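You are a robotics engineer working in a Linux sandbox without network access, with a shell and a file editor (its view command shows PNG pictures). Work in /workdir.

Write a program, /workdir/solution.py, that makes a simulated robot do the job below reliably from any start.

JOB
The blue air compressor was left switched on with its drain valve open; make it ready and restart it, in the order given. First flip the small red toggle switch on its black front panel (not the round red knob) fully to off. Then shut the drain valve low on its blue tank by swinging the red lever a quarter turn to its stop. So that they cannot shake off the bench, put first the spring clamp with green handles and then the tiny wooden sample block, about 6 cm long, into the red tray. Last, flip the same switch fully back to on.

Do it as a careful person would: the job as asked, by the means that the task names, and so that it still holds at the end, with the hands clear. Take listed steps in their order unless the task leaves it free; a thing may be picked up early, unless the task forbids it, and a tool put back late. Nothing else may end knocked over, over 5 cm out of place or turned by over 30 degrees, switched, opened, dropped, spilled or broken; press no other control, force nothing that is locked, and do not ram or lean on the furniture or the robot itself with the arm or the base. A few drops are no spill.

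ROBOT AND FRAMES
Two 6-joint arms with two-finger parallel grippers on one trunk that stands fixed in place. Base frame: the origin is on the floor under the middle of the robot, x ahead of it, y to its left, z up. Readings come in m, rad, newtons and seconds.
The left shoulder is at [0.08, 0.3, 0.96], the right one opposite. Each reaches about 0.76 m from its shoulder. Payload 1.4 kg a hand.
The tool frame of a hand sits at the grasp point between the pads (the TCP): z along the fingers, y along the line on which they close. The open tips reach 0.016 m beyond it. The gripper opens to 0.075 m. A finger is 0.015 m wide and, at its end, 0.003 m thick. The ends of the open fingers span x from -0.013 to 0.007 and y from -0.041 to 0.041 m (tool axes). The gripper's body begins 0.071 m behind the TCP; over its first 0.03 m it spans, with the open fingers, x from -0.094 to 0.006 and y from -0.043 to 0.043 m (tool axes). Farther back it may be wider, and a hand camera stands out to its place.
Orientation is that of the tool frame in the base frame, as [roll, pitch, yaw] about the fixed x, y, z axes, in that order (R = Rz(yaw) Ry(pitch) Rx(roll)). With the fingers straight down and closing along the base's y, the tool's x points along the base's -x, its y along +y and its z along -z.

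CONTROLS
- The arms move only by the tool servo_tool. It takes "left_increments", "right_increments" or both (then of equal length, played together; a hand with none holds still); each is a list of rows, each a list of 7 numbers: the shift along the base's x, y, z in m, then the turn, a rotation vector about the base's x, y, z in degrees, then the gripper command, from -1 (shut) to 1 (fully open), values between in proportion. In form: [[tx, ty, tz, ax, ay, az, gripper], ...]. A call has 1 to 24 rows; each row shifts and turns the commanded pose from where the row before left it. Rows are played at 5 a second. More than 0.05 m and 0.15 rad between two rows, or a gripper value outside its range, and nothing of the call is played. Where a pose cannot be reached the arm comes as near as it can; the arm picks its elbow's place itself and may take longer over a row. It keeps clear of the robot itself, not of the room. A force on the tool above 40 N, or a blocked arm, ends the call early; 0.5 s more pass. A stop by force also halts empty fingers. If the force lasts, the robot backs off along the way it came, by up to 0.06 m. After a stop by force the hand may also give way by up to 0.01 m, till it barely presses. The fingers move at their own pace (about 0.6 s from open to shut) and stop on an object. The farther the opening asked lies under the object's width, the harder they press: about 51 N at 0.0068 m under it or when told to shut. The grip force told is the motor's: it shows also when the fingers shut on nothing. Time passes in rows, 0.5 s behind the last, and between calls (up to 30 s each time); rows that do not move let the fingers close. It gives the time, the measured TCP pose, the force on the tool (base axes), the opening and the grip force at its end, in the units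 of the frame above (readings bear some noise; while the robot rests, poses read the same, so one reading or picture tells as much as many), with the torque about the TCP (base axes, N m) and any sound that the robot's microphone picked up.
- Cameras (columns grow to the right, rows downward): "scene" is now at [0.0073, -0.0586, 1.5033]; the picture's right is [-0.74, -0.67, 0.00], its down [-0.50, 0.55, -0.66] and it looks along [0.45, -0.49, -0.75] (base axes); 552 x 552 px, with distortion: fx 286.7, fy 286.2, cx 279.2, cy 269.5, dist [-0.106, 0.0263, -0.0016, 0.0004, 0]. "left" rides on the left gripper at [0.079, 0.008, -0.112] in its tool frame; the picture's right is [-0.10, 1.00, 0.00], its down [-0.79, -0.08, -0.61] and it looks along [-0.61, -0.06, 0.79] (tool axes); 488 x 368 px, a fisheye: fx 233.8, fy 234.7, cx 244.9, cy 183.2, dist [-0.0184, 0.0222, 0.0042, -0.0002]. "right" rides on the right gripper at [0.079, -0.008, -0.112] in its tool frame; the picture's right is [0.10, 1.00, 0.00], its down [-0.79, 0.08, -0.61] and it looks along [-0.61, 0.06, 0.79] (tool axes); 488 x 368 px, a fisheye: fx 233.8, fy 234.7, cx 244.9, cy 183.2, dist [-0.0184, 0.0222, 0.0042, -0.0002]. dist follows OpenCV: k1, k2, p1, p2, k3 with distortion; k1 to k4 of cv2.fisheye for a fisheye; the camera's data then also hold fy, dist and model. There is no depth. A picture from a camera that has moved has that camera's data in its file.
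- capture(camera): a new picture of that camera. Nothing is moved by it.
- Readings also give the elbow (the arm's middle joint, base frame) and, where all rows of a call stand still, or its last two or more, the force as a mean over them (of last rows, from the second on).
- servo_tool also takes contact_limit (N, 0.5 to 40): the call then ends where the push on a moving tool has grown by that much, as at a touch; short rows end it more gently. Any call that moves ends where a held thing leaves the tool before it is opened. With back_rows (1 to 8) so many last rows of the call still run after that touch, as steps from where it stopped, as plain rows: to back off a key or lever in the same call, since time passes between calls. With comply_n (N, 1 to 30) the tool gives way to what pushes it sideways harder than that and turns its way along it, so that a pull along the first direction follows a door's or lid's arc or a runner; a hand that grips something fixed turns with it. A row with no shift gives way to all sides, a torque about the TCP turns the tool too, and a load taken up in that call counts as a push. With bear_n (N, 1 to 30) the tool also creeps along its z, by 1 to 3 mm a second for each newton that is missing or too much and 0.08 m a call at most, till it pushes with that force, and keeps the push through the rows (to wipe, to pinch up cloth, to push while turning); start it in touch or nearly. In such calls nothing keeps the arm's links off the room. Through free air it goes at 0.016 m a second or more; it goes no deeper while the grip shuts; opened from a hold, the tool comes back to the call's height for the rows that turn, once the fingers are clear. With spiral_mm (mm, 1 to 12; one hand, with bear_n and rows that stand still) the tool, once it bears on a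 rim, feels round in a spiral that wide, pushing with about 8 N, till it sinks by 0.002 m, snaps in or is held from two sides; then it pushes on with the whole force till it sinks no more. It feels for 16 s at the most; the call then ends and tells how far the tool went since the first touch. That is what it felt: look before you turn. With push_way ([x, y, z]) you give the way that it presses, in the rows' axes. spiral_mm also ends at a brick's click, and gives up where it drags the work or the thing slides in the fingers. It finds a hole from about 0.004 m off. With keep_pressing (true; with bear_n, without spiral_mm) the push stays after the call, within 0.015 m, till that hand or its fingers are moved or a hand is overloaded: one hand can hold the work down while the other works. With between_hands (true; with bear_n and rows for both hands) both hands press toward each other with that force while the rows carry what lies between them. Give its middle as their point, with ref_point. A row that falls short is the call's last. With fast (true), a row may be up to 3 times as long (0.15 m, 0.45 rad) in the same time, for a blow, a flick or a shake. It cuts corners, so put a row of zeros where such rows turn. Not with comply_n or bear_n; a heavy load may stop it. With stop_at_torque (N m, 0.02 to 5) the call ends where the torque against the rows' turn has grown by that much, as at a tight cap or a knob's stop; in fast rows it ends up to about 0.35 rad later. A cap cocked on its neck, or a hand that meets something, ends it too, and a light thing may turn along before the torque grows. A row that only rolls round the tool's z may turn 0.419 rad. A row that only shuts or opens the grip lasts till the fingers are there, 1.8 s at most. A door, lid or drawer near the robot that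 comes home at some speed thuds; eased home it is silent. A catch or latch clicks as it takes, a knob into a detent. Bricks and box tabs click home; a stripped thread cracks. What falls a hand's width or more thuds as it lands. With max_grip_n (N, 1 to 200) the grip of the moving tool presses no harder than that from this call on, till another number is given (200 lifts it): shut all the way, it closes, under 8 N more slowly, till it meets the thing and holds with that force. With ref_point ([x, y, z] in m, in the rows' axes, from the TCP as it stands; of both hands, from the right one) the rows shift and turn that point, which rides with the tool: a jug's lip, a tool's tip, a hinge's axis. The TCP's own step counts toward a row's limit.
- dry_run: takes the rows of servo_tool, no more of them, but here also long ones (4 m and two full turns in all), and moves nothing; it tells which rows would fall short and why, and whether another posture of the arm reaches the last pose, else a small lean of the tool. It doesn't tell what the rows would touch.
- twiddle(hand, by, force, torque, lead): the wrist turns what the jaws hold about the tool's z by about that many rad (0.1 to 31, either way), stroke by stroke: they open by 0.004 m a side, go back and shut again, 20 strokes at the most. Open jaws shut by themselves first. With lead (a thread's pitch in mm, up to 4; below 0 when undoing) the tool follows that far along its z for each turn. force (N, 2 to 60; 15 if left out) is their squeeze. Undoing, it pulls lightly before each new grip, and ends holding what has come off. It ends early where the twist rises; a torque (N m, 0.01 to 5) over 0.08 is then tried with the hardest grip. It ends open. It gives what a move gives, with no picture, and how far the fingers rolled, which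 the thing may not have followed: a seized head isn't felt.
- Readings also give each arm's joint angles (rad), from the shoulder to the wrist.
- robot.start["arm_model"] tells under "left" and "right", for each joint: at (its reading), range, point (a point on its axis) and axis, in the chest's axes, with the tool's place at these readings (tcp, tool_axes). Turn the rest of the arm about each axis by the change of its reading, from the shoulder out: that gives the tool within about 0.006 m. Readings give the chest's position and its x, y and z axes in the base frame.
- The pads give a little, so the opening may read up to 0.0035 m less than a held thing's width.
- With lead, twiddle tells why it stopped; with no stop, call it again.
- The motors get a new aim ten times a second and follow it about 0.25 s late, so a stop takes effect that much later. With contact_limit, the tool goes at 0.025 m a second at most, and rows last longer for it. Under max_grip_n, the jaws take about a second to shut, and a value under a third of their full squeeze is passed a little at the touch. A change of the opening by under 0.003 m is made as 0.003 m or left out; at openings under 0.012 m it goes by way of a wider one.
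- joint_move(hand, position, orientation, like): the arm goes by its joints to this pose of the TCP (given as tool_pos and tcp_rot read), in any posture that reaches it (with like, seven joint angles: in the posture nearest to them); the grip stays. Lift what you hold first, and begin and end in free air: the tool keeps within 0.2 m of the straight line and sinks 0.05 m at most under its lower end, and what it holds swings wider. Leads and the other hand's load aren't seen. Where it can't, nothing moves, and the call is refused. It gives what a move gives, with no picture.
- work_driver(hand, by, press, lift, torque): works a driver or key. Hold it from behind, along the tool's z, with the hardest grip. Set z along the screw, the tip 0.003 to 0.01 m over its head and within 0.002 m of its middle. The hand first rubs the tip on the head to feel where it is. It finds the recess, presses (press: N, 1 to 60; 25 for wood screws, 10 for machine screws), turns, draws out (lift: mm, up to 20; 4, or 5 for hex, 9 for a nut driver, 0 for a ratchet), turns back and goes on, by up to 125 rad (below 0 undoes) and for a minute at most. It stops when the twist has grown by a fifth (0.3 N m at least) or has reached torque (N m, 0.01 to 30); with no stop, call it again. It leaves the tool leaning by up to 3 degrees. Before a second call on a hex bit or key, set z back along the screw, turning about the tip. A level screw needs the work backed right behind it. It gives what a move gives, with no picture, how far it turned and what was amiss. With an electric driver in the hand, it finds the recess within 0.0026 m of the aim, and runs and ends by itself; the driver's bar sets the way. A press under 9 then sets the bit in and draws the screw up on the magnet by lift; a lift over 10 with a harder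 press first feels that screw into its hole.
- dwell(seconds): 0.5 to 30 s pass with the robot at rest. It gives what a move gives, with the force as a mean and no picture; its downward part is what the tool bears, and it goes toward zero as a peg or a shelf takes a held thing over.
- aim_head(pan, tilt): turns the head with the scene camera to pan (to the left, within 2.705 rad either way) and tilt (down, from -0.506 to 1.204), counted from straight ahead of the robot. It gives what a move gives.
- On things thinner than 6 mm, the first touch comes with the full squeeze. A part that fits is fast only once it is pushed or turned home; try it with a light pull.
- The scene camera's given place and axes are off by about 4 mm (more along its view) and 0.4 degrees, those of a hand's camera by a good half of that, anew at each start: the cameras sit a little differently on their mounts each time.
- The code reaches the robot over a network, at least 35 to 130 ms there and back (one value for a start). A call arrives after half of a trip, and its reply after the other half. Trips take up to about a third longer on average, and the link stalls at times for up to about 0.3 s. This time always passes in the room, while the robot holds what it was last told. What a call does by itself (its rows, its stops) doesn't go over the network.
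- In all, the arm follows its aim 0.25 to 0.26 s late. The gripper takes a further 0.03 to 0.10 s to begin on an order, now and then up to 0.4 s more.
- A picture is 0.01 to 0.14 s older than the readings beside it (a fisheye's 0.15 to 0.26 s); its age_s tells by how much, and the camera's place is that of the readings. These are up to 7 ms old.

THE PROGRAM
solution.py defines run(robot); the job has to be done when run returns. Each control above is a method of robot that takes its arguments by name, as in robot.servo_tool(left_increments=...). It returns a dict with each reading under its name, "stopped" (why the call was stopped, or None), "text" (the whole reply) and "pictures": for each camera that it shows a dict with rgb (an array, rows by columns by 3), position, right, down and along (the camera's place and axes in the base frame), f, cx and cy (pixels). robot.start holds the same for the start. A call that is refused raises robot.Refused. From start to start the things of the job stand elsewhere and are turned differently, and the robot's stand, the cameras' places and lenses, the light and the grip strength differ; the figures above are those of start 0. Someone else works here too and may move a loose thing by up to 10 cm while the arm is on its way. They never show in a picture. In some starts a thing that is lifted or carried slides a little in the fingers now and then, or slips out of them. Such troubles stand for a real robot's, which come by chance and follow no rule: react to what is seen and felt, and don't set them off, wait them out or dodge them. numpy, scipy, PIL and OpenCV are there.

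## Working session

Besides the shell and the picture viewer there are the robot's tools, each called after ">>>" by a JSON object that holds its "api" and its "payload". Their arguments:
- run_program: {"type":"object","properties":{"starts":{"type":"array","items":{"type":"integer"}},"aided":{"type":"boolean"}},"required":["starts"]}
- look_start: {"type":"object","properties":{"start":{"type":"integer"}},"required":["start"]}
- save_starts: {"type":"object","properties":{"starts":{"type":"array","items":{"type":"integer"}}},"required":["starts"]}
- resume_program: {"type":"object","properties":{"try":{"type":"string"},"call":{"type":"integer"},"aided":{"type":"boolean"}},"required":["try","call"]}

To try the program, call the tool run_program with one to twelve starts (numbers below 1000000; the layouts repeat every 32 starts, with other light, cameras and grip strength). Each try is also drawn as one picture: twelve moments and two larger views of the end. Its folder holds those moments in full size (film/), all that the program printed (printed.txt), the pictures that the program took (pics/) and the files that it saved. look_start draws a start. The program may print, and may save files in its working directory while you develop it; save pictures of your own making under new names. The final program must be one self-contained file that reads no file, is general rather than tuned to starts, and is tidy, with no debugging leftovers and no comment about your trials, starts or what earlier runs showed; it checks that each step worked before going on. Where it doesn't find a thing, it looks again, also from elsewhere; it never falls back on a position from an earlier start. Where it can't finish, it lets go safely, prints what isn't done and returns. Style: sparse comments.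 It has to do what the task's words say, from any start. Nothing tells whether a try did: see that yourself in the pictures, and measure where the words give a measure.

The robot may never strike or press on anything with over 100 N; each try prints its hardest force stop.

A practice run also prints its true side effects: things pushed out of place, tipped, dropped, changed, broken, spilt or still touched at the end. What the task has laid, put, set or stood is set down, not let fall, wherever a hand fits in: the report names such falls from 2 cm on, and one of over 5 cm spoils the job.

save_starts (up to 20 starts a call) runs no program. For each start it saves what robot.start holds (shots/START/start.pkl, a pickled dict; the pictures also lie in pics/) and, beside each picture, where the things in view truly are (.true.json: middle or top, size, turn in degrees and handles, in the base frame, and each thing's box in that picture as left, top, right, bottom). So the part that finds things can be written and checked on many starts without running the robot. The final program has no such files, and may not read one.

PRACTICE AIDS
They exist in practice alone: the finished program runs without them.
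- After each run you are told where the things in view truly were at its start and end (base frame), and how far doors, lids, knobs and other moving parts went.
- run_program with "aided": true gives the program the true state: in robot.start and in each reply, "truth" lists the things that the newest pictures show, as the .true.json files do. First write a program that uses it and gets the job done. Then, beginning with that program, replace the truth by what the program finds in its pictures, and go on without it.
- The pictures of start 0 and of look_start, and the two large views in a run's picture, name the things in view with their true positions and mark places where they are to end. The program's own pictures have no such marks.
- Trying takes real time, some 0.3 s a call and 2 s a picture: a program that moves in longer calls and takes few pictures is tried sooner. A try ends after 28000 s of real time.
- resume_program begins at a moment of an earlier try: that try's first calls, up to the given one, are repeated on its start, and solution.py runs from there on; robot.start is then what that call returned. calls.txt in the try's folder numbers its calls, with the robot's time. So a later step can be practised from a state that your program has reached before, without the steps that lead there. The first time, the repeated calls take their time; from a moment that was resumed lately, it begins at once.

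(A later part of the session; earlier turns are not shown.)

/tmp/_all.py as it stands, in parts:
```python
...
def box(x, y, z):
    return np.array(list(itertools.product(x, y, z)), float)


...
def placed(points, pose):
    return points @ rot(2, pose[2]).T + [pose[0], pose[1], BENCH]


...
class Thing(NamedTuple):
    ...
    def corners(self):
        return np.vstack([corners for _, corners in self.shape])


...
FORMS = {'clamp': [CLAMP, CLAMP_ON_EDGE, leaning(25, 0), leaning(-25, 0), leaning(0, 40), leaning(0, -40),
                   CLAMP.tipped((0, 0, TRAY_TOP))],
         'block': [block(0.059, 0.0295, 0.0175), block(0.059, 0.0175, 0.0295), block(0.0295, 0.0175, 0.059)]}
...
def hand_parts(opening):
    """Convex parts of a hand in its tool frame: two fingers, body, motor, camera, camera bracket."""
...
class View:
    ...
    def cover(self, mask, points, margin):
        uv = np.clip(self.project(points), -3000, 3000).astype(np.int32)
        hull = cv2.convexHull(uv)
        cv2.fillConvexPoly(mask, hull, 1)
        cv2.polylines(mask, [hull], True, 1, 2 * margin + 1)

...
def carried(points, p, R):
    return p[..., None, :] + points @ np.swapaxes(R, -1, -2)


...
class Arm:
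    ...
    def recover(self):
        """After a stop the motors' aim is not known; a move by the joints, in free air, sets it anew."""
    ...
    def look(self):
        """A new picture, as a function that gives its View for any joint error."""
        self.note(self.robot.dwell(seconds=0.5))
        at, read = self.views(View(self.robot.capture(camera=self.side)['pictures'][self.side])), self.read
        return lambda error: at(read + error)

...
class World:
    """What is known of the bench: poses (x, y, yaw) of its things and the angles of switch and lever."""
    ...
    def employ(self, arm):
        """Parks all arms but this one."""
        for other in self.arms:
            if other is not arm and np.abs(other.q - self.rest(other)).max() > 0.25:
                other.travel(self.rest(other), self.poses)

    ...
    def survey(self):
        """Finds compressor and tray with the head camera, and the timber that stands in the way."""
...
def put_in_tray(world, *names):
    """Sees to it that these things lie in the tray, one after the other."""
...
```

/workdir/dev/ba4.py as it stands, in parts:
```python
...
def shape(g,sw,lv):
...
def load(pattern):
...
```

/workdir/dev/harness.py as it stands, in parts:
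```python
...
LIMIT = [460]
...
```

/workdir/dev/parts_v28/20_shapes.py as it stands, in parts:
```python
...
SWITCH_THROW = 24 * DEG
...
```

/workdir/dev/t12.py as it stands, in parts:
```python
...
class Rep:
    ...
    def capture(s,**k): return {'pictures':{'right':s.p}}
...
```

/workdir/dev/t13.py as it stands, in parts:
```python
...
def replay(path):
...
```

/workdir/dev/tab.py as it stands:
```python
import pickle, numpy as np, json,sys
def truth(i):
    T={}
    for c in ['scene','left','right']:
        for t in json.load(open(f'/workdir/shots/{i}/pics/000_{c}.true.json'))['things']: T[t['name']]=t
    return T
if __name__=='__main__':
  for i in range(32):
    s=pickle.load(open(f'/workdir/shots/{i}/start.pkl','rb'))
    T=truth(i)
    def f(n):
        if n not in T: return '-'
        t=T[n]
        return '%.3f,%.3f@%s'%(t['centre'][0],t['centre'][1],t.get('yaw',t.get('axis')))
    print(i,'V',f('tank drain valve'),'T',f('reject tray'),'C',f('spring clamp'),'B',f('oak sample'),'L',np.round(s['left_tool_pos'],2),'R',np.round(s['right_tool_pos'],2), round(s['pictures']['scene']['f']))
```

View /tmp/m.png

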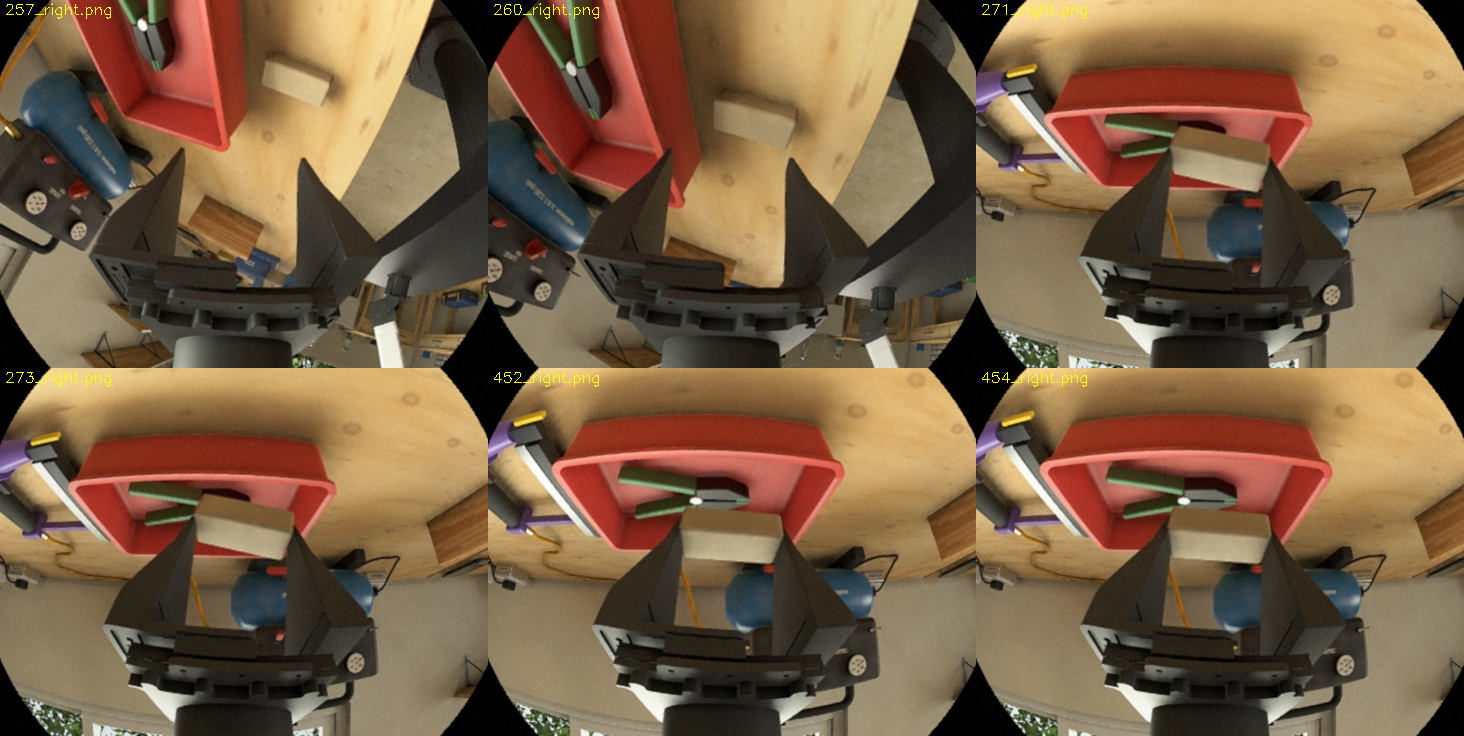

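>>> {"api": "resume_program", "payload": {"try": "033_start1019", "call": 238, "aided": true}}

```text
start 1019: the program ran to its end; ended at 413 s after 1 calls; force stops 0; side effects: sample block was dropped, not set down; oak sample was let fall 9 cm into its place; picture: runs/040_start1019/film.png
truly, at the start (base frame, m): compressor switch middle [0.731, -0.07, 1.064], turned to 24.0 degrees (shut -24.0, open 24.0); tank drain valve middle [0.737, -0.04, 0.951], turned to 90.0 degrees (shut 0.0, open 90.0); spring clamp middle [0.547, 0.1, 0.89], turned 41.0 degrees; reject tray middle [0.558, -0.195, 0.91], turned 90.0 degrees; oak sample middle [0.419, -0.149, 0.889], turned 173.0 degrees; vise screw middle [0.251, 0.518, 0.888], turned to 3547.5 degrees (shut 0.0, open 7200.0); newel block middle [0.53, 0.25, 0.924], turned -10.0 degrees; brad nailer middle [0.537, -0.445, 0.906], turned 90.0 degrees; nailer magazine middle [0.56, -0.351, 0.904], slid to 0.0 (shut 0.0, open 0.11); vise jaw middle [0.32, 0.55, 0.955], slid to 0.0493 (shut 0.0, open 0.1); pulls drawer middle [0.564, -0.273, 0.761], slid to 0.0 (shut 0.0, open 0.328); hinges drawer middle [0.564, 0.343, 0.761], slid to 0.0 (shut 0.0, open 0.328); spring clamp handle middle [0.58, 0.076, 0.89], turned to -0.0 degrees (shut 0.0, open 38.0)
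truly, at the end (base frame, m): compressor switch middle [0.731, -0.07, 1.052], turned to -24.0 degrees (shut -24.0, open 24.0); tank drain valve middle [0.738, -0.06, 0.931], turned to -0.0 degrees (shut 0.0, open 90.0); spring clamp middle [0.556, -0.21, 0.894], turned 90.0 degrees; reject tray middle [0.558, -0.195, 0.91], turned 90.0 degrees; oak sample middle [0.532, -0.154, 0.893], turned 88.0 degrees; spring clamp handle middle [0.596, -0.201, 0.894], turned to -0.0 degrees (shut 0.0, open 38.0); vise jaw middle [0.32, 0.55, 0.955], slid to 0.0493 (shut 0.0, open 0.1); nailer safety nose middle [0.44, -0.342, 0.906], slid to -0.0 (shut 0.0, open 0.006); nailer magazine middle [0.56, -0.351, 0.904], slid to 0.0 (shut 0.0, open 0.11); vise screw middle [0.251, 0.518, 0.888], turned to 3547.5 degrees (shut 0.0, open 7200.0); air regulator knob middle [0.735, 0.02, 1.058], turned to 45.0 degrees (shut -90.0, open 90.0); pulls drawer middle [0.564, -0.273, 0.761], slid to 0.0 (shut 0.0, open 0.328); nailer trigger middle [0.494, -0.465, 0.906], slid to -0.0 (shut 0.0, open 0.006); brad nailer middle [0.537, -0.445, 0.906], turned 90.0 degrees; safety valve ring middle [0.725, 0.12, 1.058], slid to -0.0 (shut 0.0, open 0.008); newel block middle [0.53, 0.25, 0.924], turned -10.0 degrees
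truly, parts that move: compressor switch turns from -24 (shut) to 24 (open) degrees: 24 at the start, -24 to 24 on the way, -24 at the end; tank drain valve turns from 0 (shut) to 90 (open) degrees: 90 at the start, -0 to 90 on the way, -0 at the end; vise screw turns from 0 (shut) to 7200 (open) degrees: 3547.5 at the start, 3547.5 to 3547.5 on the way, 3547.5 at the end; nailer magazine slides from 0 (shut) to 110 (open) mm: 0 at the start, 0 to 0 on the way, 0 at the end; vise jaw slides from 0 (shut) to 100 (open) mm: 49.3 at the start, 49.3 to 49.3 on the way, 49.3 at the end; pulls drawer slides from 0 (shut) to 328 (open) mm: 0 at the start, 0 to 0 on the way, 0 at the end; hinges drawer slides from 0 (shut) to 328 (open) mm: 0 at the start, 0 to 0 on the way, 0 at the end; spring clamp handle turns from 0 (shut) to 38 (open) degrees: -0 at the start, -0 to -0 on the way, -0 at the end
t: 412.5
right_tool_pos: [0.4886, -0.1677, 1.0729]
right_tcp_rot: [3.019, 0.607, 3.091]
right_ft_force: [-2.3, -0.6, -1.6]
right_torque: [-0.01, -0.04, 0.0]
right_width: 0.0
right_gripper_force: 39.6
right_joint angles: [0.302, 0.337, 0.0, 1.131, 1.061, 1.653, 0.288]
right_elbow: [0.1621, -0.2679, 1.209]
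right joints allow a turn about the tool's z of: [1.745, -2.443]
stopped in row 5 (right hand): the held thing left the tool; the commanded pose is now the measured one
{'name': 'oak sample', 'centre': [0.532, -0.154, 0.893], 'size': [0.06, 0.03, 0.019], 'yaw': 88.0, 'tilt': 180, 'foot_top_z': [0.884, 0.903]}
{'name': 'oak sample', 'centre': [0.532, -0.154, 0.893], 'size': [0.06, 0.03, 0.019], 'yaw': 88.0, 'tilt': 180, 'foot_top_z': [0.884, 0.903]}
```

```bash
cd /workdir; sed -n '50,134p' dev/parts/20_shapes.py; cat > dev/exp_1019.py <<'E'
def run(robot):
    start = dict(robot.start)
    start['arm_model'] = pickle.load(open('/workdir/shots/27/start.pkl', 'rb'))['arm_model']
    start['pictures'] = {c: robot.capture(camera=c)['pictures'][c] for c in ('left', 'right', 'scene')}
    robot.start = start
    LIMIT[0] = 110
    world = World(robot)
    world.angles = np.array([-SWITCH_THROW, 0.0]); world.handled = {'clamp', 'block'}; world.laid = {'clamp'}
    world.centre = np.array([0.48, -0.01])
    arm = world.arms[1]
    arm.adrift = True
    arm.recover()
    world.survey()
    put_in_tray(world, 'clamp', 'block')
    world.employ(None)
E
python dev/build.py dev/exp_1019.py; python - <<'E'
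import sys; sys.path.insert(0,'dev')
from lib import *
import pickle,json,glob
np.set_printoptions(precision=3,suppress=True,linewidth=170)
s=pickle.load(open('shots/27/start.pkl','rb'))
def cam(f):
    j=json.load(open(f)); return np.array(j['position']),np.array([j['right'],j['down'],j['along']]).T
p0=np.array(s['right_tool_pos']);R0=Rotation.from_euler('xyz',s['right_tcp_rot']).as_matrix()
pc,Rc=np.array(s['pictures']['right']['position']),np.array([s['pictures']['right'][k] for k in('right','down','along')]).T
cp,cR=R0.T@(pc-p0),R0.T@Rc
for n in (257,260,271,439,452):
    p,R=cam('runs/033_start1019/pics/%d_right.json'%n); Rt=R@cR.T; print(n,p-Rt@cp,'y',Rt[:,1],'z',Rt[:,2])
E
```

```text
def compressor_shape(switch, lever):
    return [('red', PADDLE @ rot(1, switch).T + SWITCH_PIVOT), ('red', LEVER @ rot(0, -lever).T + VALVE_PIVOT),
            ('red', KNOB), ('bright', GAUGES[0]), ('bright', GAUGES[1]), ('black', HOUSING), ('blue', TANK)]


class Grip(NamedTuple):
    middle: tuple
    heading: float
    width: float
    dislike: float = 0.0
    tilts: tuple = (0.0, -11 * DEG, 11 * DEG)


class Thing(NamedTuple):
    name: str
    shape: list
    known_by: int  # how many of its parts have edges that can be relied on
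    period: float  # the turn after which it looks the same
    pixel: float  # how finely it is searched for
    grips: tuple = ()
    tip: tuple = ()  # slope, roll and rise of a thing that leans on another
    upright: tuple = ()  # that thing as it would lie on its own

    def level(self):
        return self.upright or self

    def tipped(self, tip):
        if not len(tip):
            return self
        shape = [(channel, corners @ tipping(tip).T + tip[2] * UP) for channel, corners in self.level().shape]
        return self._replace(shape=shape, tip=tuple(tip), upright=self.level())

    def corners(self):
        return np.vstack([corners for _, corners in self.shape])


def tipping(tip):
    return rot(1, tip[0]) @ rot(0, tip[1])


TRAY_HALF, TRAY_FLOOR_HALF, TRAY_TOP, TRAY_FLOOR = (0.1244, 0.0893), (0.1188, 0.084), 0.0605, 0.004
TRAY = Thing('tray', [('rosy', np.vstack([prism(rounded(*TRAY_HALF, 0.016), (TRAY_TOP - 0.004, TRAY_TOP)),
                                          prism(rounded(*TRAY_FLOOR_HALF, 0.012), (0.0015,))]))], 1, np.pi, 0.006)
TIMBER = Thing('timber', [('brown', box((-0.08, 0.08), (-0.019, 0.019), (0, 0.089)))], 1, np.pi, 0.005)

# The clamp's frame lies at its pivot, x toward the jaws. It is taken by the head or by one handle, so that it stays shut.
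HEAD = prism([(x, s * y) for x, y in ((-0.001, 0.019), (0.037, 0.022), (0.062, 0.008)) for s in (-1, 1)], (0.001, 0.019))
HANDLE = prism([(0, 0.010), (0, 0.020), (-0.086, 0.035), (-0.085, 0.043)], (0.002, 0.018))
CLAMP = Thing('clamp', [('dark', HEAD), ('green', HANDLE), ('green', HANDLE * [1, -1, 1])], 3, 2 * np.pi, 0.004,
              (Grip((0.013, 0, 0.01), 0.0, 0.041),
               *(Grip((-0.047, s * 0.028, 0.01), -s * 15.5 * DEG, 0.009, 1.5, (0.0,)) for s in (-1, 1))))
CLAMP_ON_EDGE = CLAMP._replace(
    shape=[(channel, corners - [0.002, -0.01, 0]) for channel, corners in CLAMP.tipped((9.8 * DEG, np.pi / 2, 0.028)).shape],
    grips=(Grip((0.016, 0, 0.026), 0.0, 0.019), Grip((-0.035, 0, 0.055), 0.0, 0.016)))


def block(length, width, height):
    top = box((-length / 2, length / 2), (-width / 2, width / 2), (height,))
    z = max(height - 0.023, 0.01)
    return Thing('block', [('pale', top), ('shade', np.vstack([top, top * [1, 1, 0]]))], 1, np.pi, 0.003,
                 (Grip((0, 0, z), 0.0, width), Grip((0, 0, z), np.pi / 2, length),
                  *(Grip((s * length / 4, 0, z), 0.0, width, 1.0) for s in (-1, 1)),
                  *(Grip((0, s * width / 4, z), np.pi / 2, length, 1.5) for s in (-1, 1))))


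def leaning(slope, roll):
    return CLAMP.tipped((slope * DEG, roll * DEG, -CLAMP.tipped((slope * DEG, roll * DEG, 0)).corners()[:, 2].min()))


# After a fall the clamp may stand on its edge, lean on the tray or lie on its rim, and the block may lie on any face.
FORMS = {'clamp': [CLAMP, CLAMP_ON_EDGE, leaning(25, 0), leaning(-25, 0), leaning(0, 40), leaning(0, -40),
                   CLAMP.tipped((0, 0, TRAY_TOP))],
         'block': [block(0.059, 0.0295, 0.0175), block(0.059, 0.0175, 0.0295), block(0.0295, 0.0175, 0.059)]}

TIP = np.array([0.0, 0.0, 0.016])


def hand_parts(opening):
    """Convex parts of a hand in its tool frame: two fingers, body, motor, camera, camera bracket."""
    stations = ((0.016, -0.010, 0.003), (-0.005, -0.022, 0.006), (-0.055, -0.08, 0.022), (-0.085, -0.08, 0.022))
    finger = np.vstack([box((back, 0.007), (opening / 2, opening / 2 + thick), (z,)) for z, back, thick in stations])
    return [finger, finger * [1, -1, 1], box((-0.094, 0.006), (-0.045, 0.045), (-0.1, -0.071)),
            box((-0.072, -0.016), (-0.028, 0.028), (-0.18, -0.1)), box((0.074, 0.102), (-0.018, 0.018), (-0.138, -0.11)),
            box((-0.016, 0.074), (-0.008, 0.008), (-0.13, -0.12))]
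1766 lines
257 [ 0.418 -0.153  0.997] y [-0.915  0.127 -0.383] z [ 0.402  0.354 -0.844]
260 [ 0.421 -0.151  0.941] y [-0.962  0.121 -0.244] z [ 0.269  0.278 -0.922]
271 [ 0.455 -0.163  1.   ] y [-0.026  0.997  0.067] z [ 0.46   0.072 -0.885]
439 [ 0.535 -0.159  0.944] y [0.008 0.999 0.032] z [ 0.318  0.028 -0.948]
452 [ 0.48  -0.169  1.001] y [-0.018  0.998  0.066] z [ 0.443  0.067 -0.894]
```

>>> {"api": "resume_program", "payload": {"try": "033_start1019", "call": 238, "aided": true}}

```text
start 1019: the program ran to its end; ended at 555 s after 51 calls; force stops 0; side effects: sample block was dropped, not set down; oak sample was let fall 9 cm into its place; picture: runs/041_start1019/film.png
truly, at the start (base frame, m): compressor switch middle [0.731, -0.07, 1.064], turned to 24.0 degrees (shut -24.0, open 24.0); tank drain valve middle [0.737, -0.04, 0.951], turned to 90.0 degrees (shut 0.0, open 90.0); spring clamp middle [0.547, 0.1, 0.89], turned 41.0 degrees; reject tray middle [0.558, -0.195, 0.91], turned 90.0 degrees; oak sample middle [0.419, -0.149, 0.889], turned 173.0 degrees; vise screw middle [0.251, 0.518, 0.888], turned to 3547.5 degrees (shut 0.0, open 7200.0); newel block middle [0.53, 0.25, 0.924], turned -10.0 degrees; brad nailer middle [0.537, -0.445, 0.906], turned 90.0 degrees; nailer magazine middle [0.56, -0.351, 0.904], slid to 0.0 (shut 0.0, open 0.11); vise jaw middle [0.32, 0.55, 0.955], slid to 0.0493 (shut 0.0, open 0.1); pulls drawer middle [0.564, -0.273, 0.761], slid to 0.0 (shut 0.0, open 0.328); hinges drawer middle [0.564, 0.343, 0.761], slid to 0.0 (shut 0.0, open 0.328); spring clamp handle middle [0.58, 0.076, 0.89], turned to -0.0 degrees (shut 0.0, open 38.0)
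truly, at the end (base frame, m): compressor switch middle [0.731, -0.07, 1.052], turned to -24.0 degrees (shut -24.0, open 24.0); tank drain valve middle [0.738, -0.06, 0.931], turned to -0.0 degrees (shut 0.0, open 90.0); spring clamp middle [0.556, -0.21, 0.894], turned 90.0 degrees; reject tray middle [0.558, -0.195, 0.91], turned 90.0 degrees; oak sample middle [0.523, -0.159, 0.893], turned 90.0 degrees; vise jaw middle [0.32, 0.55, 0.955], slid to 0.0493 (shut 0.0, open 0.1); vise screw middle [0.251, 0.518, 0.888], turned to 3547.5 degrees (shut 0.0, open 7200.0); nailer trigger middle [0.494, -0.465, 0.906], slid to -0.0 (shut 0.0, open 0.006); brad nailer middle [0.537, -0.445, 0.906], turned 90.0 degrees; nailer magazine middle [0.56, -0.351, 0.904], slid to 0.0 (shut 0.0, open 0.11); newel block middle [0.53, 0.25, 0.924], turned -10.0 degrees; niche back middle [0.43, -0.8, 0.886], turned -93.0 degrees; nailer magazine catch middle [0.625, -0.336, 0.906], turned to -0.0 degrees (shut 0.0, open 14.0); mixing cup middle [0.42, 0.86, 0.93], turned -90.0 degrees
truly, parts that move: compressor switch turns from -24 (shut) to 24 (open) degrees: 24 at the start, -24 to 24 on the way, -24 at the end; tank drain valve turns from 0 (shut) to 90 (open) degrees: 90 at the start, -0 to 90 on the way, -0 at the end; vise screw turns from 0 (shut) to 7200 (open) degrees: 3547.5 at the start, 3547.5 to 3547.5 on the way, 3547.5 at the end; nailer magazine slides from 0 (shut) to 110 (open) mm: 0 at the start, 0 to 0 on the way, 0 at the end; vise jaw slides from 0 (shut) to 100 (open) mm: 49.3 at the start, 49.3 to 49.3 on the way, 49.3 at the end; pulls drawer slides from 0 (shut) to 328 (open) mm: 0 at the start, 0 to 0 on the way, 0 at the end; hinges drawer slides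 from 0 (shut) to 328 (open) mm: 0 at the start, 0 to 0 on the way, 0 at the end; spring clamp handle turns from 0 (shut) to 38 (open) degrees: -0 at the start, -0 to -0 on the way, -0 at the end
Trying again: the clamp is out of reach
```

```bash
cd /workdir; grep -v " go \| travel\|capture" runs/041_start1019/trace.txt | cut -c1-200 | head -70
```

```text
[ 11 423.6] spot tray [1. 0. 0. 0.] off 10 7 0
[ 11 423.6] spot timber [0.96 0.96 0.   0.  ] off 7 10 1
[ 11 423.6] spot clamp [0.62 0.6  0.52 0.44] off -49 -61 162
[ 11 423.6] spot block [1.   0.9  0.63 0.59] off 11 4 1
[ 14 456.0] spot tray [1. 0. 0. 0.] off 10 7 0
[ 14 456.0] spot clamp [0. 0. 0. 0.] 
[ 14 456.0] spot block [1.   0.89 0.72 0.58] off 11 4 1
[ 14 456.0] lookout right 0.89 [ 0.55  0.75  0.42  1.64  0.09 -1.68]
[ 18 494.2] look block right 1.15 []  marks 6 [  4.   1.  -0. -43.  -3.  19.] dp [6. 7. 3.] change [ 0.  3. -1.] off 11 7 1
[ 18 494.2] lookout right 0.71 [ 0.38  0.68  0.66  1.37  0.57 -1.05]
[ 21 501.8] look clamp right 0.77 []  marks 6 [ 26.   4.   9. -54.  20.  15.] dp [ 6. 14.  0.] change [  59.   69. -159.] off 10 8 2
[ 21 501.8] carry block right cost 1.05 pick 0.89 lay 0.16 (best 0.01) lean -16 tilt 0 width 0.059  
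[ 24 520.9] look block right 0.97 []  marks 6 [ 24.   5.  -3. -45.  27.  25.] dp [ 9. 12.  2.] change [-1. -1. -0.] off 10 6 1
[ 27 524.1] look block right 1.00 []  marks 6 [ 18.  12. -24. -30.  20.  24.] dp [10. 10.  2.] change [-0. -1.  0.] off 10 5 1
[ 35 533.4] gripped block 0.0592 [-2. -0.  4.] [-0.1 -0.1  0. ]
[ 36 535.2] lifted block 0.0592
[ 36 535.2] berth [-0.045  0.03   0.   ] 0.16
[ 39 537.7] look tray right 1.15 []  marks 0 [ 20.  16. -20. -31.  23.  21.] dp [10.  9.  2.] change [ 0. -1.  0.] off 10 6 1
[ 41 539.2] look clamp right 0.71 []  marks 6 [ 17.  12. -15. -35.  17.  19.] dp [10.  9.  2.] change [ 1. -1. -3.] off 11 6 -0
[ 41 539.2] berth [-0.038  0.037  0.   ] 0.13
[ 45 545.9] down 0.0589 [-1.  1. -1.] [1.7 0.  2. ]
[ 50 550.7] look block right 1.02 []  marks 6 [ 19.  10. -13. -37.  23.  21.] dp [9. 9. 2.] change [ 2. -1.  1.] off 9 6 1
```

```bash
cd /workdir; cat dev/t13.py dev/t7.py | head -70; sed -n '/^def likeness/,/^def candidates/p;/^def rating/,/^def /p' dev/parts/30_vision.py; cat runs/0{24,27,28,29,30,32,34}_*/trace.txt | grep "look block" | awk '{for(i=1;i<=NF;i++) if($i=="block"){s=$(i+2); if($(i+1)=="NOT") s="N"$(i+3)}; print s}' | sort | uniq -c | awk '{printf "%s:%s ",$2,$1}'
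```

```text
from lib import *
import lib
def replay(path):
    s=pickle.load(open(path,'rb')); n=int(path.split('start')[1].split('/')[0])
    class R: pass
    r=R(); r.start=start(n%32 if n>71 else n); r.dwell=lambda **k:s['dwell']; r.capture=lambda **k:s['pic']
    w=World(r); w.poses=dict(s['poses']); w.forms={k:v for k,v in dict(tray=TRAY,timber=TIMBER,clamp=CLAMP,block=FORMS['block'][0]).items() if k in w.poses}
    a=w.arms[s['side']=='right']; a.error=s['error']; a.load=s['load']
    if 'camera' in s: a.camera=a.camera.moved(*s['camera'])
    lib.TRUE.clear(); lib.TRUE.update(s['true'])
    return w,a,s
if __name__=='__main__':
  for f in ('142','145'):
    w,a,s=replay(f'/workdir/runs/012_start9/look_{f}.pkl')
    views=a.look(); th=FORMS['block'][0]
    guess=np.r_[a.error,s['near']]
    model=lambda x:(views(x[:6]),at_pose(th.shape,x[6:]))
    x=refine(model,guess,guess,np.r_[a.DOUBT/2,.05,.05,.5],(10,7,5,3,2))
    v,sh=model(x); print(x, rating(v,th,x[6:]), match(v,sh))
    o=Outline(v,sh[:1],3); uv,n=o.drawn(sh[:1],v.project)
    print(np.round(o.contrast(v.maps,v.hidden,uv[:,None],n,2.0)[0][:,0],1))
    c=uv.mean(0).astype(int); im=draw(v,[sh],5,False)[(c[1]-45)*5:(c[1]+45)*5,(c[0]-65)*5:(c[0]+65)*5] if c[1]>45 else draw(v,[sh],5,False)[:450,(c[0]-65)*5:(c[0]+65)*5]
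    cv2.imwrite(f'/tmp/b{f}.png',im)
    print(v.rgb[c[1],c[0]-60:c[0]+60:6].T)
from lib import *
import lib
class Fake:
    def __init__(s,i): s.start=start(i)
def world(i):
    w=World(Fake(i)); w.poses=true_poses(truth(i)); return w
if __name__=='__main__':
  for i in (1,3,9,16,19,0,30):
    w=world(i); print('start',i); t0=time.time()
    for ctl,angs,goal in ((SWITCH,[24],-24),(SWITCH,[-24],24),(VALVE,[90,55,20],0)):
        for a in angs:
            w.angles[ctl.part]=a*DEG
            try: plan_stroke(w,ctl,goal*DEG,ctl.lead)
            except Trouble as e: print(e,a)
    print('%.1fs'%(time.time()-t0))
def likeness(view, shape, least_sight, in_glare=0.0):
    """How well a shape fits all round: half its outline's mean clearness, half that of the worst stretch."""
    outline = Outline(view, shape, 1.5)
    uv, normal = outline.drawn(shape, view.project)
    slack = 0.0012 * view.f[0] / np.linalg.norm(shape[0][1].mean(0) - view.p)
    probes = uv[:, None] + np.linspace(-slack, slack, 5)[:, None] * normal[:, None]
    value, seen = outline.contrast(view.maps, view.hidden, probes, normal, 2.0)
    seen = seen.all(1)
    if seen.mean() < least_sight:
        return 0.0
    value = np.where(sample(view.maps['glare'], uv - 2 * normal) > 0.5, np.maximum(value.max(1), in_glare), value.max(1))[seen]
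    window = np.ones(len(value) * len(shape) // 7 + 1)
    return (value.mean() + np.convolve(np.tile(value, 2), window / len(window), 'valid').min()) / 2


def refine(model, x, mean, sigma, reaches=(7, 5, 3, 2)):
    """Fits x to the edges nearby; model(x) gives (view, shape), and x has a prior (mean, sigma)."""
    x, mean, sigma = (np.array(v, float) for v in (x, mean, sigma))
    for reach in reaches:
        view, shape = model(x)
        outline = Outline(view, shape, 3)
        uv, normal = outline.drawn(shape, view.project)
        along = np.arange(-reach, reach + 0.1, 0.5)
        probes = uv[:, None] + along[:, None] * normal[:, None]
        drop = outline.read(view.maps, probes - normal[:, None]) - outline.read(view.maps, probes + normal[:, None])
        best = np.clip((drop * np.exp(-0.5 * (along / reach) ** 2)).argmax(1), 1, len(along) - 2)
        before, peak, after = (drop[np.arange(len(uv)), best + i] for i in (-1, 0, 1))
        offset = along[best] + np.clip(0.25 * (before - after) / np.minimum(before - 2 * peak + after, -1e-6), -0.5, 0.5)
        weight = np.clip(peak / 0.5 - 0.3, 0, 1) * (sample(view.hidden.astype(np.float32), probes, 1.0).max(1) < 0.01)
        J = np.zeros((len(uv), len(x)))
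        for i, nudge in enumerate(np.eye(len(x)) * 1e-4):
            moved_view, moved = model(x + nudge)
            J[:, i] = ((moved_view.project(outline.points(moved)) - uv) * normal).sum(1) / 1e-4
        step = np.zeros(len(x))
        for scale in (reach, reach / 2, reach / 3, reach / 3):
            w = weight * 0.2 / (1 + ((offset - J @ step) / scale) ** 2) ** 2
            step = np.linalg.solve(J.T @ (w[:, None] * J) + np.diag(sigma ** -2), J.T @ (w * offset) + (mean - x) / sigma ** 2)
        x = x + step
    return x


def search(view, shape, centre, reach, yaws, cell=0.09, pixel=0.003, keep=3):
    """Likely poses (x, y, yaw) of a shape on the bench within `reach` of `centre`, best first."""
    corners = np.vstack([c for _, c in shape])
    level = BENCH + corners[:, 2].mean()
    n = int((reach + cell + 2 * np.abs(corners[:, :2]).max()) / pixel)
    floor = grid(n, 1) * pixel + centre
    source = view.project(np.c_[floor, np.full(len(floor), level)]).reshape(2 * n + 1, -1, 2)
    maps = blurred({c: sample(view.maps[c], source) for c, _ in shape if c}, shape, 0.8)
    hidden = sample(view.hidden.astype(np.float32), source, 1.0)
    tiles = 2 * int(np.ceil(reach / (2 * cell) - 0.5)) + 1
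    shifts, found = grid(reach / tiles / pixel + 0.5, 1), []
    for middle in centre + grid(tiles // 2, 1) * 2 * reach / tiles:
        for yaw in yaws:
            posed = at_pose(shape, (*middle, yaw))
            outline = Outline(view, posed, 0.008 * view.f[0] / np.linalg.norm(np.r_[middle, level] - view.p))
            uv, normal = outline.drawn(posed, lambda P: (view.onto_level(P, level) - centre) / pixel + n)
            value, seen = outline.contrast(maps, hidden, uv[:, None] + shifts, -normal, 1.3)
            score = value.sum(0) / np.maximum(seen.sum(0), 0.8 * len(uv))
            found.append((score.max(), (*(middle + shifts[score.argmax()] * pixel), yaw)))
    poses = []
    for _, pose in sorted(found, reverse=True):
        if len(poses) < keep and all(np.hypot(pose[0] - p[0], pose[1] - p[1]) > 0.02 or
                                     abs(wrap(pose[2] - p[2])) > 0.6 for p in poses):
            poses.append(np.array(pose))
    return poses


def align(views, error, doubt, shape):
    """The joint error with which a shape of known place roughly covers its image; views(error) gives the View."""
    view, shifts, best = views(error), grid(54, 3), (-np.inf,)
    maps = blurred(view.maps, shape, 2.0)
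    for roll, ahead in itertools.product((-4 * DEG, 0, 4 * DEG), (-0.015, 0, 0.015)):
        trial = view.moved(view.p + ahead * view.R[:, 2], view.R @ rot(2, roll))
        outline = Outline(trial, shape, 5)
        uv, normal = outline.drawn(shape, trial.project)
        value = outline.contrast(maps, view.hidden, uv[:, None] + shifts, normal, 3.0)[0]
        k = value.mean(0).argmax()
        if value[:, k].mean() > best[0]:
            clear = value[:, k] > 0.3
            best = value[:, k].mean(), outline.points(shape)[clear], uv[clear] + shifts[k]
    _, points, uv = best
    return least_squares(lambda x: np.r_[0.1 * (views(x).project(points) - uv).ravel(), (x - error) / doubt],
                         error, x_scale=0.01).x


def redness(view, shape, part):
    """Sum over a part's image of how far it is red rather than not."""
    mask = np.zeros_like(view.hidden)
    view.cover(mask, shape[part][1], 0)
    return (np.minimum(view.maps['red'][(mask > 0) & (view.hidden == 0)], 1) - 0.5).sum()


def woody(view, corners, brightness, most_red):
    """Whether what these corners enclose is mostly of the colour of wood, and so bright against the picture."""
    mask = np.zeros_like(view.hidden)
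    view.cover(mask, (3 * corners + corners.mean(0)) / 4, 0)
    face = (mask > 0) & (view.hidden == 0)
    r, g, b = view.rgb[face].T.astype(float)
    bright = r + g + b > brightness * np.percentile(view.rgb[::4, ::4].sum(2)[view.hidden[::4, ::4] == 0], 75)
    return (bright & (r > 0.92 * np.maximum(g, b)) & (view.maps['red'][face] < most_red)).sum() > 0.7 * face.sum() + 4


def rating(view, thing, pose, floor=0.0):
def rating(view, thing, pose, floor=0.0):
    shape = [(channel, corners + floor * UP) for channel, corners in at_pose(thing.shape, pose)]
    shape = [(channel, corners + floor * UP) for channel, corners in at_pose(thing.shape, pose)]
    if thing.name != 'block':
    if thing.name != 'block':
        return likeness(view, shape, 0.25 if thing is TRAY and view.fisheye else 0.55)
        return likeness(view, shape, 0.25 if thing is TRAY and view.fisheye else 0.55)
    (_, top), (_, body) = shape
    (_, top), (_, body) = shape
    if not (woody(view, top, 0.6, 0.5) and woody(view, body, 0.2, np.inf)):
    if not (woody(view, top, 0.6, 0.5) and woody(view, body, 0.2, np.inf)):
        return 0.0
        return 0.0
    # Where glare drowns the edges of the top, the shaded sides have to tell.
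    # Where glare drowns the edges of the top, the shaded sides have to tell.
    return likeness(view, shape[:1], 0.55, 0.8 * match(view, shape)[0][1])
    return likeness(view, shape[:1], 0.55, 0.8 * match(view, shape)[0][1])




def candidates(view, thing, centre, reach, cell):
def candidates(view, thing, centre, reach, cell):
0.62:1 0.63:1 0.64:1 0.65:1 0.66:1 0.68:2 0.69:1 0.70:1 0.71:3 0.73:3 0.75:1 0.79:4 0.83:3 0.84:1 0.87:2 0.90:4 0.91:1 0.93:3 0.94:1 0.96:2 0.97:3 0.98:1 0.99:4 1.00:1 1.01:2 1.02:1 1.03:3 1.04:3 1.05:5 1.06:5 1.07:10 1.08:10 1.09:8 1.10:15 1.11:14 1.12:16 1.13:23 1.14:16 1.15:41 N0.14:1 N0.15:16 N0.17:1 N0.22:1 N0.23:2 N0.24:5 N0.26:2 N0.28:1 N0.29:2 N0.30:4 N0.32:1 N0.34:2 N0.35:3 N0.36:1 N0.37:2 N0.38:1 N0.41:1 N0.42:1 N0.45:1 N0.47:1 N0.48:2 N0.49:1 N0.50:2 N0.51:1 N0.52:1 N0.53:2 N0.54:2 N0.55:1 N0.57:1 N0.60:2 N0.61:1 N0.62:1 N0.63:1 
```

```bash
cd /workdir; grep -H "look block" runs/0{24,27,28,29,30,32,34}_*/trace.txt | awk '{for(i=1;i<=NF;i++) if($i=="block"){s=$(i+2); if($(i+1)=="NOT") s=$(i+3)}; if (s<0.9 && s>0.45) print}' | sed 's/marks [0-9] \[[^]]*\] dp \[[^]]*\]//; s/runs.//; s/.trace.txt//' | cut -c1-140; sed -n '1,75p' dev/parts/30_vision.py
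```

```text
024_start37:[185 361.4] look block NOT SEEN 0.60
024_start45:[188 395.9] look block right 0.79 []   change [ 6. -8.  1.] off -9 -1 1
024_start45:[191 402.1] look block NOT SEEN 0.62
024_start45:[194 408.0] look block NOT SEEN 0.54
024_start45:[197 413.9] look block right 0.83 []   change [1. 4. 1.] off -7 3 2
024_start45:[200 425.2] look block right 0.73 []   change [102. -93. -88.] off 95 -90 -86
024_start45:[203 436.0] look block right 0.68 []   change [-22. -13. -65.] off 73 -102 29
024_start45:[206 449.2] look block right 0.62 []   change [-22. -83.  72.] off 51 -185 -79
024_start45:[210 464.3] look block NOT SEEN 0.48
024_start45:[213 473.8] look block right 0.73 []   change [ 2. -0.  1.] off 54 -186 -78
024_start45:[216 489.1] look block right 0.70 []   change [-1. -1. -1.] off 53 -186 -79
024_start45:[220 495.6] look block right 0.69 []   change [-0.  1.  0.] off 53 -186 -79
024_start45:[234 552.3] look block right 0.87 []   change [ 8. -3. -0.] off -7 4 1
024_start45:[240 566.9] look block right 0.83 []   change [ 1. -0.  0.] off -6 4 1
024_start45:[243 578.9] look block NOT SEEN 0.50
024_start45:[246 585.0] look block right 0.65 []   change [ 63. -88.  24.] off 57 -84 25
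024_start45:[252 604.2] look block right 0.79 []   change [ -41. -106.  -12.] off 16 -190 12
024_start45:[260 633.5] look block NOT SEEN 0.55
024_start45:[313 810.9] look block right 0.68 []   change [-6.  2.  1.] off -20 9 1
024_start45:[317 819.4] look block right 0.64 []   change [ -10. -110.   62.] off -30 -102 63
024_start45:[320 833.1] look block right 0.71 []   change [ 87. -87.  37.] off 57 -189 -79
024_start45:[323 842.6] look block right 0.73 []   change [-3.  2.  0.] off 54 -187 -79
024_start45:[327 849.0] look block right 0.66 []   change [-1.  1.  0.] off 53 -186 -79
024_start45:[348 952.5] look block NOT SEEN 0.48
024_start45:[351 960.6] look block NOT SEEN 0.54
024_start45:[361 1007.3] look block NOT SEEN 0.49
024_start45:[372 1078.6] look block NOT SEEN 0.50
024_start45:[391 1193.2] look block right 0.71 []   change [ 4. -7. 78.] off -4 6 1
024_start45:[397 1214.1] look block right 0.79 []   change [0. 0. 1.] off -4 6 2
024_start45:[403 1235.8] look block right 0.83 []   change [ 0. -1. -1.] off -4 5 0
024_start55:[142 280.8] look block right 0.75 []   change [43. 73.  1.] off 1 -6 1
027_start62:[180 432.8] look block NOT SEEN 0.57
027_start62:[233 717.5] look block NOT SEEN 0.53
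027_start62:[283 979.4] look block NOT SEEN 0.60
027_start62:[336 1206.4] look block NOT SEEN 0.61
028_start87:[171 280.4] look block right 0.79 []   change [ 7. -5.  1.] off 11 -3 1
029_start133:[171 296.0] look block NOT SEEN 0.63
029_start140:[122 235.4] look block left 0.63 []   change [-0.  1.  0.] off 9 1 -1
029_start154:[200 310.7] look block NOT SEEN 0.51
030_start135:[159 274.3] look block left 0.71 []   change [ 2.  1. -0.] off -1 1 -0
032_start174:[125 248.2] look block NOT SEEN 0.52
032_start174:[128 251.8] look block right 0.84 []   change [-1.  0. -0.] off 0 6 -1
032_start174:[131 255.4] look block NOT SEEN 0.53
032_start188:[158 298.7] look block NOT SEEN 0.47
034_start1017:[177 342.9] look block right 0.87 []   change [-0.  0. -0.] off -6 1 1


# Vision: shapes are laid over a picture and moved until their outlines sit on colour edges.

class View:
    """A picture with its camera. `hidden` marks the pixels that cannot show the bench."""

    def __init__(self, picture):
        self.rgb = picture['rgb']
        self.p = np.array(picture['position'], float)
        self.R = Rotation.from_matrix(np.array([picture[k] for k in ('right', 'down', 'along')]).T).as_matrix()
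        self.f, self.c = np.array([picture['f'], picture['fy']]), np.array([picture['cx'], picture['cy']])
        self.k, self.fisheye = np.array(picture['dist'], float), picture['model'] == 'fisheye'
        self.hidden = np.zeros(self.rgb.shape[:2], np.uint8)
        self.maps = colour_maps(self.rgb)
        if self.fisheye:
            v, u = np.indices(self.hidden.shape)
            radius = np.hypot(u - self.c[0], v - self.c[1]).astype(int)
            lit = np.bincount(radius.ravel(), self.rgb.max(2).ravel()) / np.maximum(np.bincount(radius.ravel()), 1)
            self.hidden[radius > np.nonzero(lit > 25)[0].max(initial=0) - 10] = 1

    def project(self, points):
        Q, k = (points - self.p) @ self.R, self.k
        if self.fisheye:
            r = np.hypot(Q[..., 0], Q[..., 1]) + 1e-12
            t = np.minimum(np.arctan2(r, Q[..., 2]), 1.7)
            return Q[..., :2] * (t * np.polyval([*k[::-1], 1], t * t) / r)[..., None] * self.f + self.c
        x, y = np.moveaxis(Q[..., :2] / np.maximum(Q[..., 2:], 1e-3), -1, 0)
        r2 = np.minimum(x * x + y * y, 4.0)
        g = 1 + r2 * (k[0] + r2 * (k[1] + r2 * k[4]))
        return np.stack([x * g + 2 * k[2] * x * y + k[3] * (r2 + 2 * x * x),
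                         y * g + k[2] * (r2 + 2 * y * y) + 2 * k[3] * x * y], -1) * self.f + self.c

    def moved(self, p, R):
        view = copy.copy(self)
        view.p, view.R = p, R
        return view

    def cover(self, mask, points, margin):
        uv = np.clip(self.project(points), -3000, 3000).astype(np.int32)
        hull = cv2.convexHull(uv)
        cv2.fillConvexPoly(mask, hull, 1)
        cv2.polylines(mask, [hull], True, 1, 2 * margin + 1)

    def without(self, parts, margin):
        """The same view with these convex parts hidden."""
        view = copy.copy(self)
        view.hidden = self.hidden.copy()
        for corners in parts:
            view.cover(view.hidden, corners, margin)
        return view

    def onto_level(self, points, z):
        ray = points - self.p
        return (self.p + ray * ((z - self.p[2]) / np.minimum(ray[..., 2], -1e-6))[..., None])[..., :2]


def colour_maps(rgb):
    """Channels scaled so that a step of 1 is a clear edge of the thing they are named for."""
    r, g, b = np.moveaxis(cv2.GaussianBlur(rgb.astype(np.float32), (0, 0), 0.7), -1, 0)
    total = r + g + b + 30
    light = np.log(total)
    return {'red': np.clip(np.minimum(r - 2 * g + b, r - b) / total, 0, None) / 0.11,
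            'rosy': np.clip((r - g) / (np.ptp([r, g, b], axis=0) + 40), 0, None) / 0.22,
            'green': np.clip(np.minimum(g - r, g - b) / total + 0.06, 0, None) / 0.06,
            'blue': np.clip(np.minimum(b - r, 2 * (g - r)) / total + 0.04, 0, None) / 0.12,
            'bright': light / 0.5, 'shade': -light / 0.2, 'dark': -np.log(r + 15) / 0.25,
            'pale': np.log((b + 10) / (r + 10) ** 0.7) / 0.1, 'glare': (b > 240).astype(np.float32),
            'brown': np.log((r + 10) / (g + 10)) / 0.05, 'black': -np.log(np.maximum(r, b) + 15) / 0.3}


def sample(image, uv, outside=0.0):
    flat = uv.reshape(-1, uv.shape[-2], 2).astype(np.float32)
    return cv2.remap(image, flat[..., 0], flat[..., 1], cv2.INTER_LINEAR, borderValue=outside).reshape(uv.shape[:-1])
```

```bash
cd /workdir/dev; cat > t65.py <<'E'
from lib import *
from t13 import replay
import glob
np.set_printoptions(precision=2,suppress=True,linewidth=170)
def stats(view,corners):
    mask=np.zeros_like(view.hidden); view.cover(mask,(3*corners+corners.mean(0))/4,0)
    f=(mask>0)&(view.hidden==0)
    if f.sum()<30: return None
    return np.median(view.rgb[f].astype(float),0)
out=[]
for f in sorted(glob.glob('/workdir/runs/0[23][0-9]_*/look_*.pkl')):
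    if int(f.split('runs/')[1][:3])<24: continue
    s=pickle.load(open(f,'rb'))
    if s['name']!='block' or 'block' not in s['true']: continue
    try: w,a,s=replay(f)
    except Exception as e: continue
    v=a.look()(a.error)
    pose=s['near']
    if np.hypot(*(pose-s['true']['block'])[:2])>0.02: continue
    top=placed(FORMS['block'][0].shape[0][1],pose)
    c=stats(v,top)
    comp=s['poses']['compressor']
    mag=placed(box((-0.23,-0.15),(-0.378,-0.372),(0.048,)),comp)
    m=stats(v,mag)
    px=v.rgb[v.hidden==0].astype(float); r,g,b=px.T
    wood=px[(r>g)&(g>b)&(r>np.percentile(r,50))&(g>0.7*r)]
    bench=np.median(wood,0)
    fm=np.zeros_like(v.hidden); [v.cover(fm,carried(p,*a.pose()),0) for p in hand_parts(a.width)[:2]]
    fing=np.median(v.rgb[cv2.erode(fm,np.ones((15,15)))>0].astype(float),0)
    out.append((f,c,m,bench,fing))
pickle.dump(out,open('/tmp/t65.pkl','wb'))
seen=set()
for f,c,m,b,fi in out:
    k=f.split('/')[3]
    if c is None or (k in seen): continue
    seen.add(k)
    print(k,c,'b/r %.2f'%(c[2]/c[0]),'bench %.2f'%(b[2]/b[0]),'finger %.2f'%(fi[2]/fi[0]),'mag',m, '%.2f'%(m[2]/m[0]) if m is not None else '')
E
timeout 560 python t65.py; python - <<'E'
import cv2,numpy as np
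for n,(x,y) in ((307,(255,150)),(304,(283,100)),(370,(262,150))):
    im=cv2.imread('/workdir/runs/033_start1019/pics/%d_right.png'%n)[:,:,::-1]
    print(n,im[y,x-15:x+20:3].tolist())
E
```

```text
024_start37 [181. 159. 130.] b/r 0.72 bench 0.56 finger 0.71 mag [72.5 34.5 37. ] 0.51
024_start38 [236. 212. 178.] b/r 0.75 bench 0.69 finger 1.02 mag None 
024_start41 [255. 252. 223.] b/r 0.87 bench 0.68 finger 1.04 mag None 
024_start45 [252. 224. 170.] b/r 0.67 bench 0.70 finger 0.84 mag None 
024_start48 [225. 216. 186.] b/r 0.83 bench 0.67 finger 0.84 mag None 
024_start55 [246. 242. 225.] b/r 0.91 bench 0.79 finger 0.92 mag None 
024_start56 [226. 203. 164.] b/r 0.73 bench 0.61 finger 0.73 mag [241. 223. 179.] 0.74
024_start59 [215.  201.5 165. ] b/r 0.77 bench 0.61 finger 0.81 mag [148. 129. 131.] 0.89
027_start38 [215. 194. 163.] b/r 0.76 bench 0.70 finger 1.02 mag None 
027_start42 [212. 199. 164.] b/r 0.77 bench 0.63 finger 0.68 mag [124.  130.  129.5] 1.04
027_start45 [251. 227. 179.] b/r 0.71 bench 0.61 finger 0.71 mag None 
027_start56 [235.  208.5 168. ] b/r 0.71 bench 0.61 finger 0.74 mag [255. 238. 180.] 0.71
027_start58 [255. 251. 205.] b/r 0.80 bench 0.60 finger 0.83 mag None 
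027_start62 [231. 219. 184.] b/r 0.80 bench 0.68 finger 0.86 mag None 
027_start77 [231. 209. 177.] b/r 0.77 bench 0.63 finger 0.79 mag [101.   70.5  92. ] 0.91
027_start87 [230. 213. 179.] b/r 0.78 bench 0.70 finger 0.78 mag None 
028_start105 [255. 250. 209.] b/r 0.82 bench 0.70 finger 0.90 mag None 
028_start109 [250. 206. 152.] b/r 0.61 bench 0.52 finger 0.53 mag [181. 158. 127.] 0.70
028_start112 [203. 191. 163.] b/r 0.80 bench 0.68 finger 0.87 mag None 
028_start126 [191. 171. 131.] b/r 0.69 bench 0.61 finger 0.64 mag [178. 178. 168.] 0.94
028_start42 [216. 203. 167.] b/r 0.77 bench 0.63 finger 0.68 mag [126. 132. 132.] 1.05
028_start56 [243. 219. 177.] b/r 0.73 bench 0.61 finger 0.75 mag [253. 234. 183.] 0.72
028_start62 [222. 211. 177.] b/r 0.80 bench 0.68 finger 0.86 mag None 
028_start87 [225. 213. 183.] b/r 0.81 bench 0.71 finger 0.79 mag None 
029_start128 [255. 255. 226.] b/r 0.89 bench 0.65 finger 0.78 mag None 
029_start129 [239. 215. 175.] b/r 0.73 bench 0.62 finger 0.81 mag [211. 153. 140.] 0.66
029_start133 [182. 154. 118.] b/r 0.65 bench 0.61 finger 0.79 mag [127.  65.  59.] 0.46
029_start134 [141. 112.  80.] b/r 0.57 bench 0.64 finger 0.98 mag None 
029_start138 [254. 242. 198.] b/r 0.78 bench 0.64 finger 0.61 mag [148. 145. 135.] 0.91
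029_start139 [255. 248. 193.] b/r 0.76 bench 0.55 finger 0.63 mag None 
029_start140 [255. 247. 191.] b/r 0.75 bench 0.65 finger 0.70 mag None 
029_start145 [210. 189. 157.] b/r 0.75 bench 0.60 finger 0.65 mag [170.  52.  46.] 0.27
029_start148 [204.5 177.  139. ] b/r 0.68 bench 0.58 finger 0.59 mag [100.  95.  90.] 0.90
029_start154 [218. 193. 157.] b/r 0.72 bench 0.57 finger 0.75 mag [80. 54. 67.] 0.84
029_start157 [248. 225. 184.] b/r 0.74 bench 0.59 finger 0.85 mag None 
030_start130 [254. 237. 198.] b/r 0.78 bench 0.70 finger 0.87 mag None 
030_start131 [203. 175. 132.] b/r 0.65 bench 0.55 finger 0.67 mag None 
030_start132 [255. 230. 187.] b/r 0.73 bench 0.59 finger 0.88 mag None 
030_start134 [142. 114.  83.] b/r 0.58 bench 0.63 finger 0.98 mag None 
030_start135 [248. 234. 202.] b/r 0.81 bench 0.63 finger 0.82 mag None 
030_start136 [233. 211. 175.] b/r 0.75 bench 0.68 finger 0.74 mag None 
030_start139 [246. 222. 173.] b/r 0.70 bench 0.54 finger 0.61 mag None 
030_start144 [222. 202. 166.] b/r 0.75 bench 0.61 finger 1.00 mag None 
030_start158 [254. 230. 176.] b/r 0.69 bench 0.67 finger 0.73 mag None 
032_start136 [231. 214. 184.] b/r 0.80 bench 0.65 finger 0.77 mag [160.5 133.  146. ] 0.91
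032_start152 [244. 215. 169.] b/r 0.69 bench 0.56 finger 0.61 mag [232. 207. 181.] 0.78
032_start169 [242. 232. 205.] b/r 0.85 bench 0.69 finger 0.98 mag None 
032_start173 [221. 194. 159.] b/r 0.72 bench 0.64 finger 0.75 mag None 
032_start174 [255. 245. 193.] b/r 0.76 bench 0.59 finger 0.60 mag None 
032_start175 [219. 195. 159.] b/r 0.73 bench 0.63 finger 0.75 mag None 
032_start183 [237. 227. 190.] b/r 0.80 bench 0.65 finger 0.81 mag None 
032_start187 [254.  232.5 187. ] b/r 0.74 bench 0.62 finger 0.71 mag [199. 169. 150.] 0.75
032_start188 [231. 225. 194.] b/r 0.84 bench 0.71 finger 0.69 mag None 
032_start191 [240. 223. 185.] b/r 0.77 bench 0.65 finger 0.89 mag [247.  237.5 216. ] 0.87
034_start1017 [255. 255. 224.] b/r 0.88 bench 0.60 finger 0.64 mag None 
034_start1019 [221. 194. 143.] b/r 0.65 bench 0.61 finger 0.70 mag None 
307 [[194, 170, 123], [202, 190, 165], [242, 242, 239], [244, 243, 240], [246, 246, 244], [241, 243, 240], [242, 241, 240], [242, 243, 239], [100, 99, 88], [131, 133, 122], [146, 149, 137], [140, 144, 131]]
304 [[151, 135, 104], [238, 237, 230], [237, 236, 233], [232, 233, 231], [234, 234, 229], [107, 104, 92], [142, 144, 131], [138, 140, 128], [137, 140, 129], [136, 140, 127], [128, 125, 113], [90, 73, 52]]
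370 [[255, 254, 252], [252, 252, 249], [249, 249, 247], [250, 251, 248], [250, 250, 247], [248, 248, 244], [104, 103, 95], [131, 133, 120], [146, 148, 137], [143, 145, 135], [142, 145, 131], [140, 145, 132]]
```

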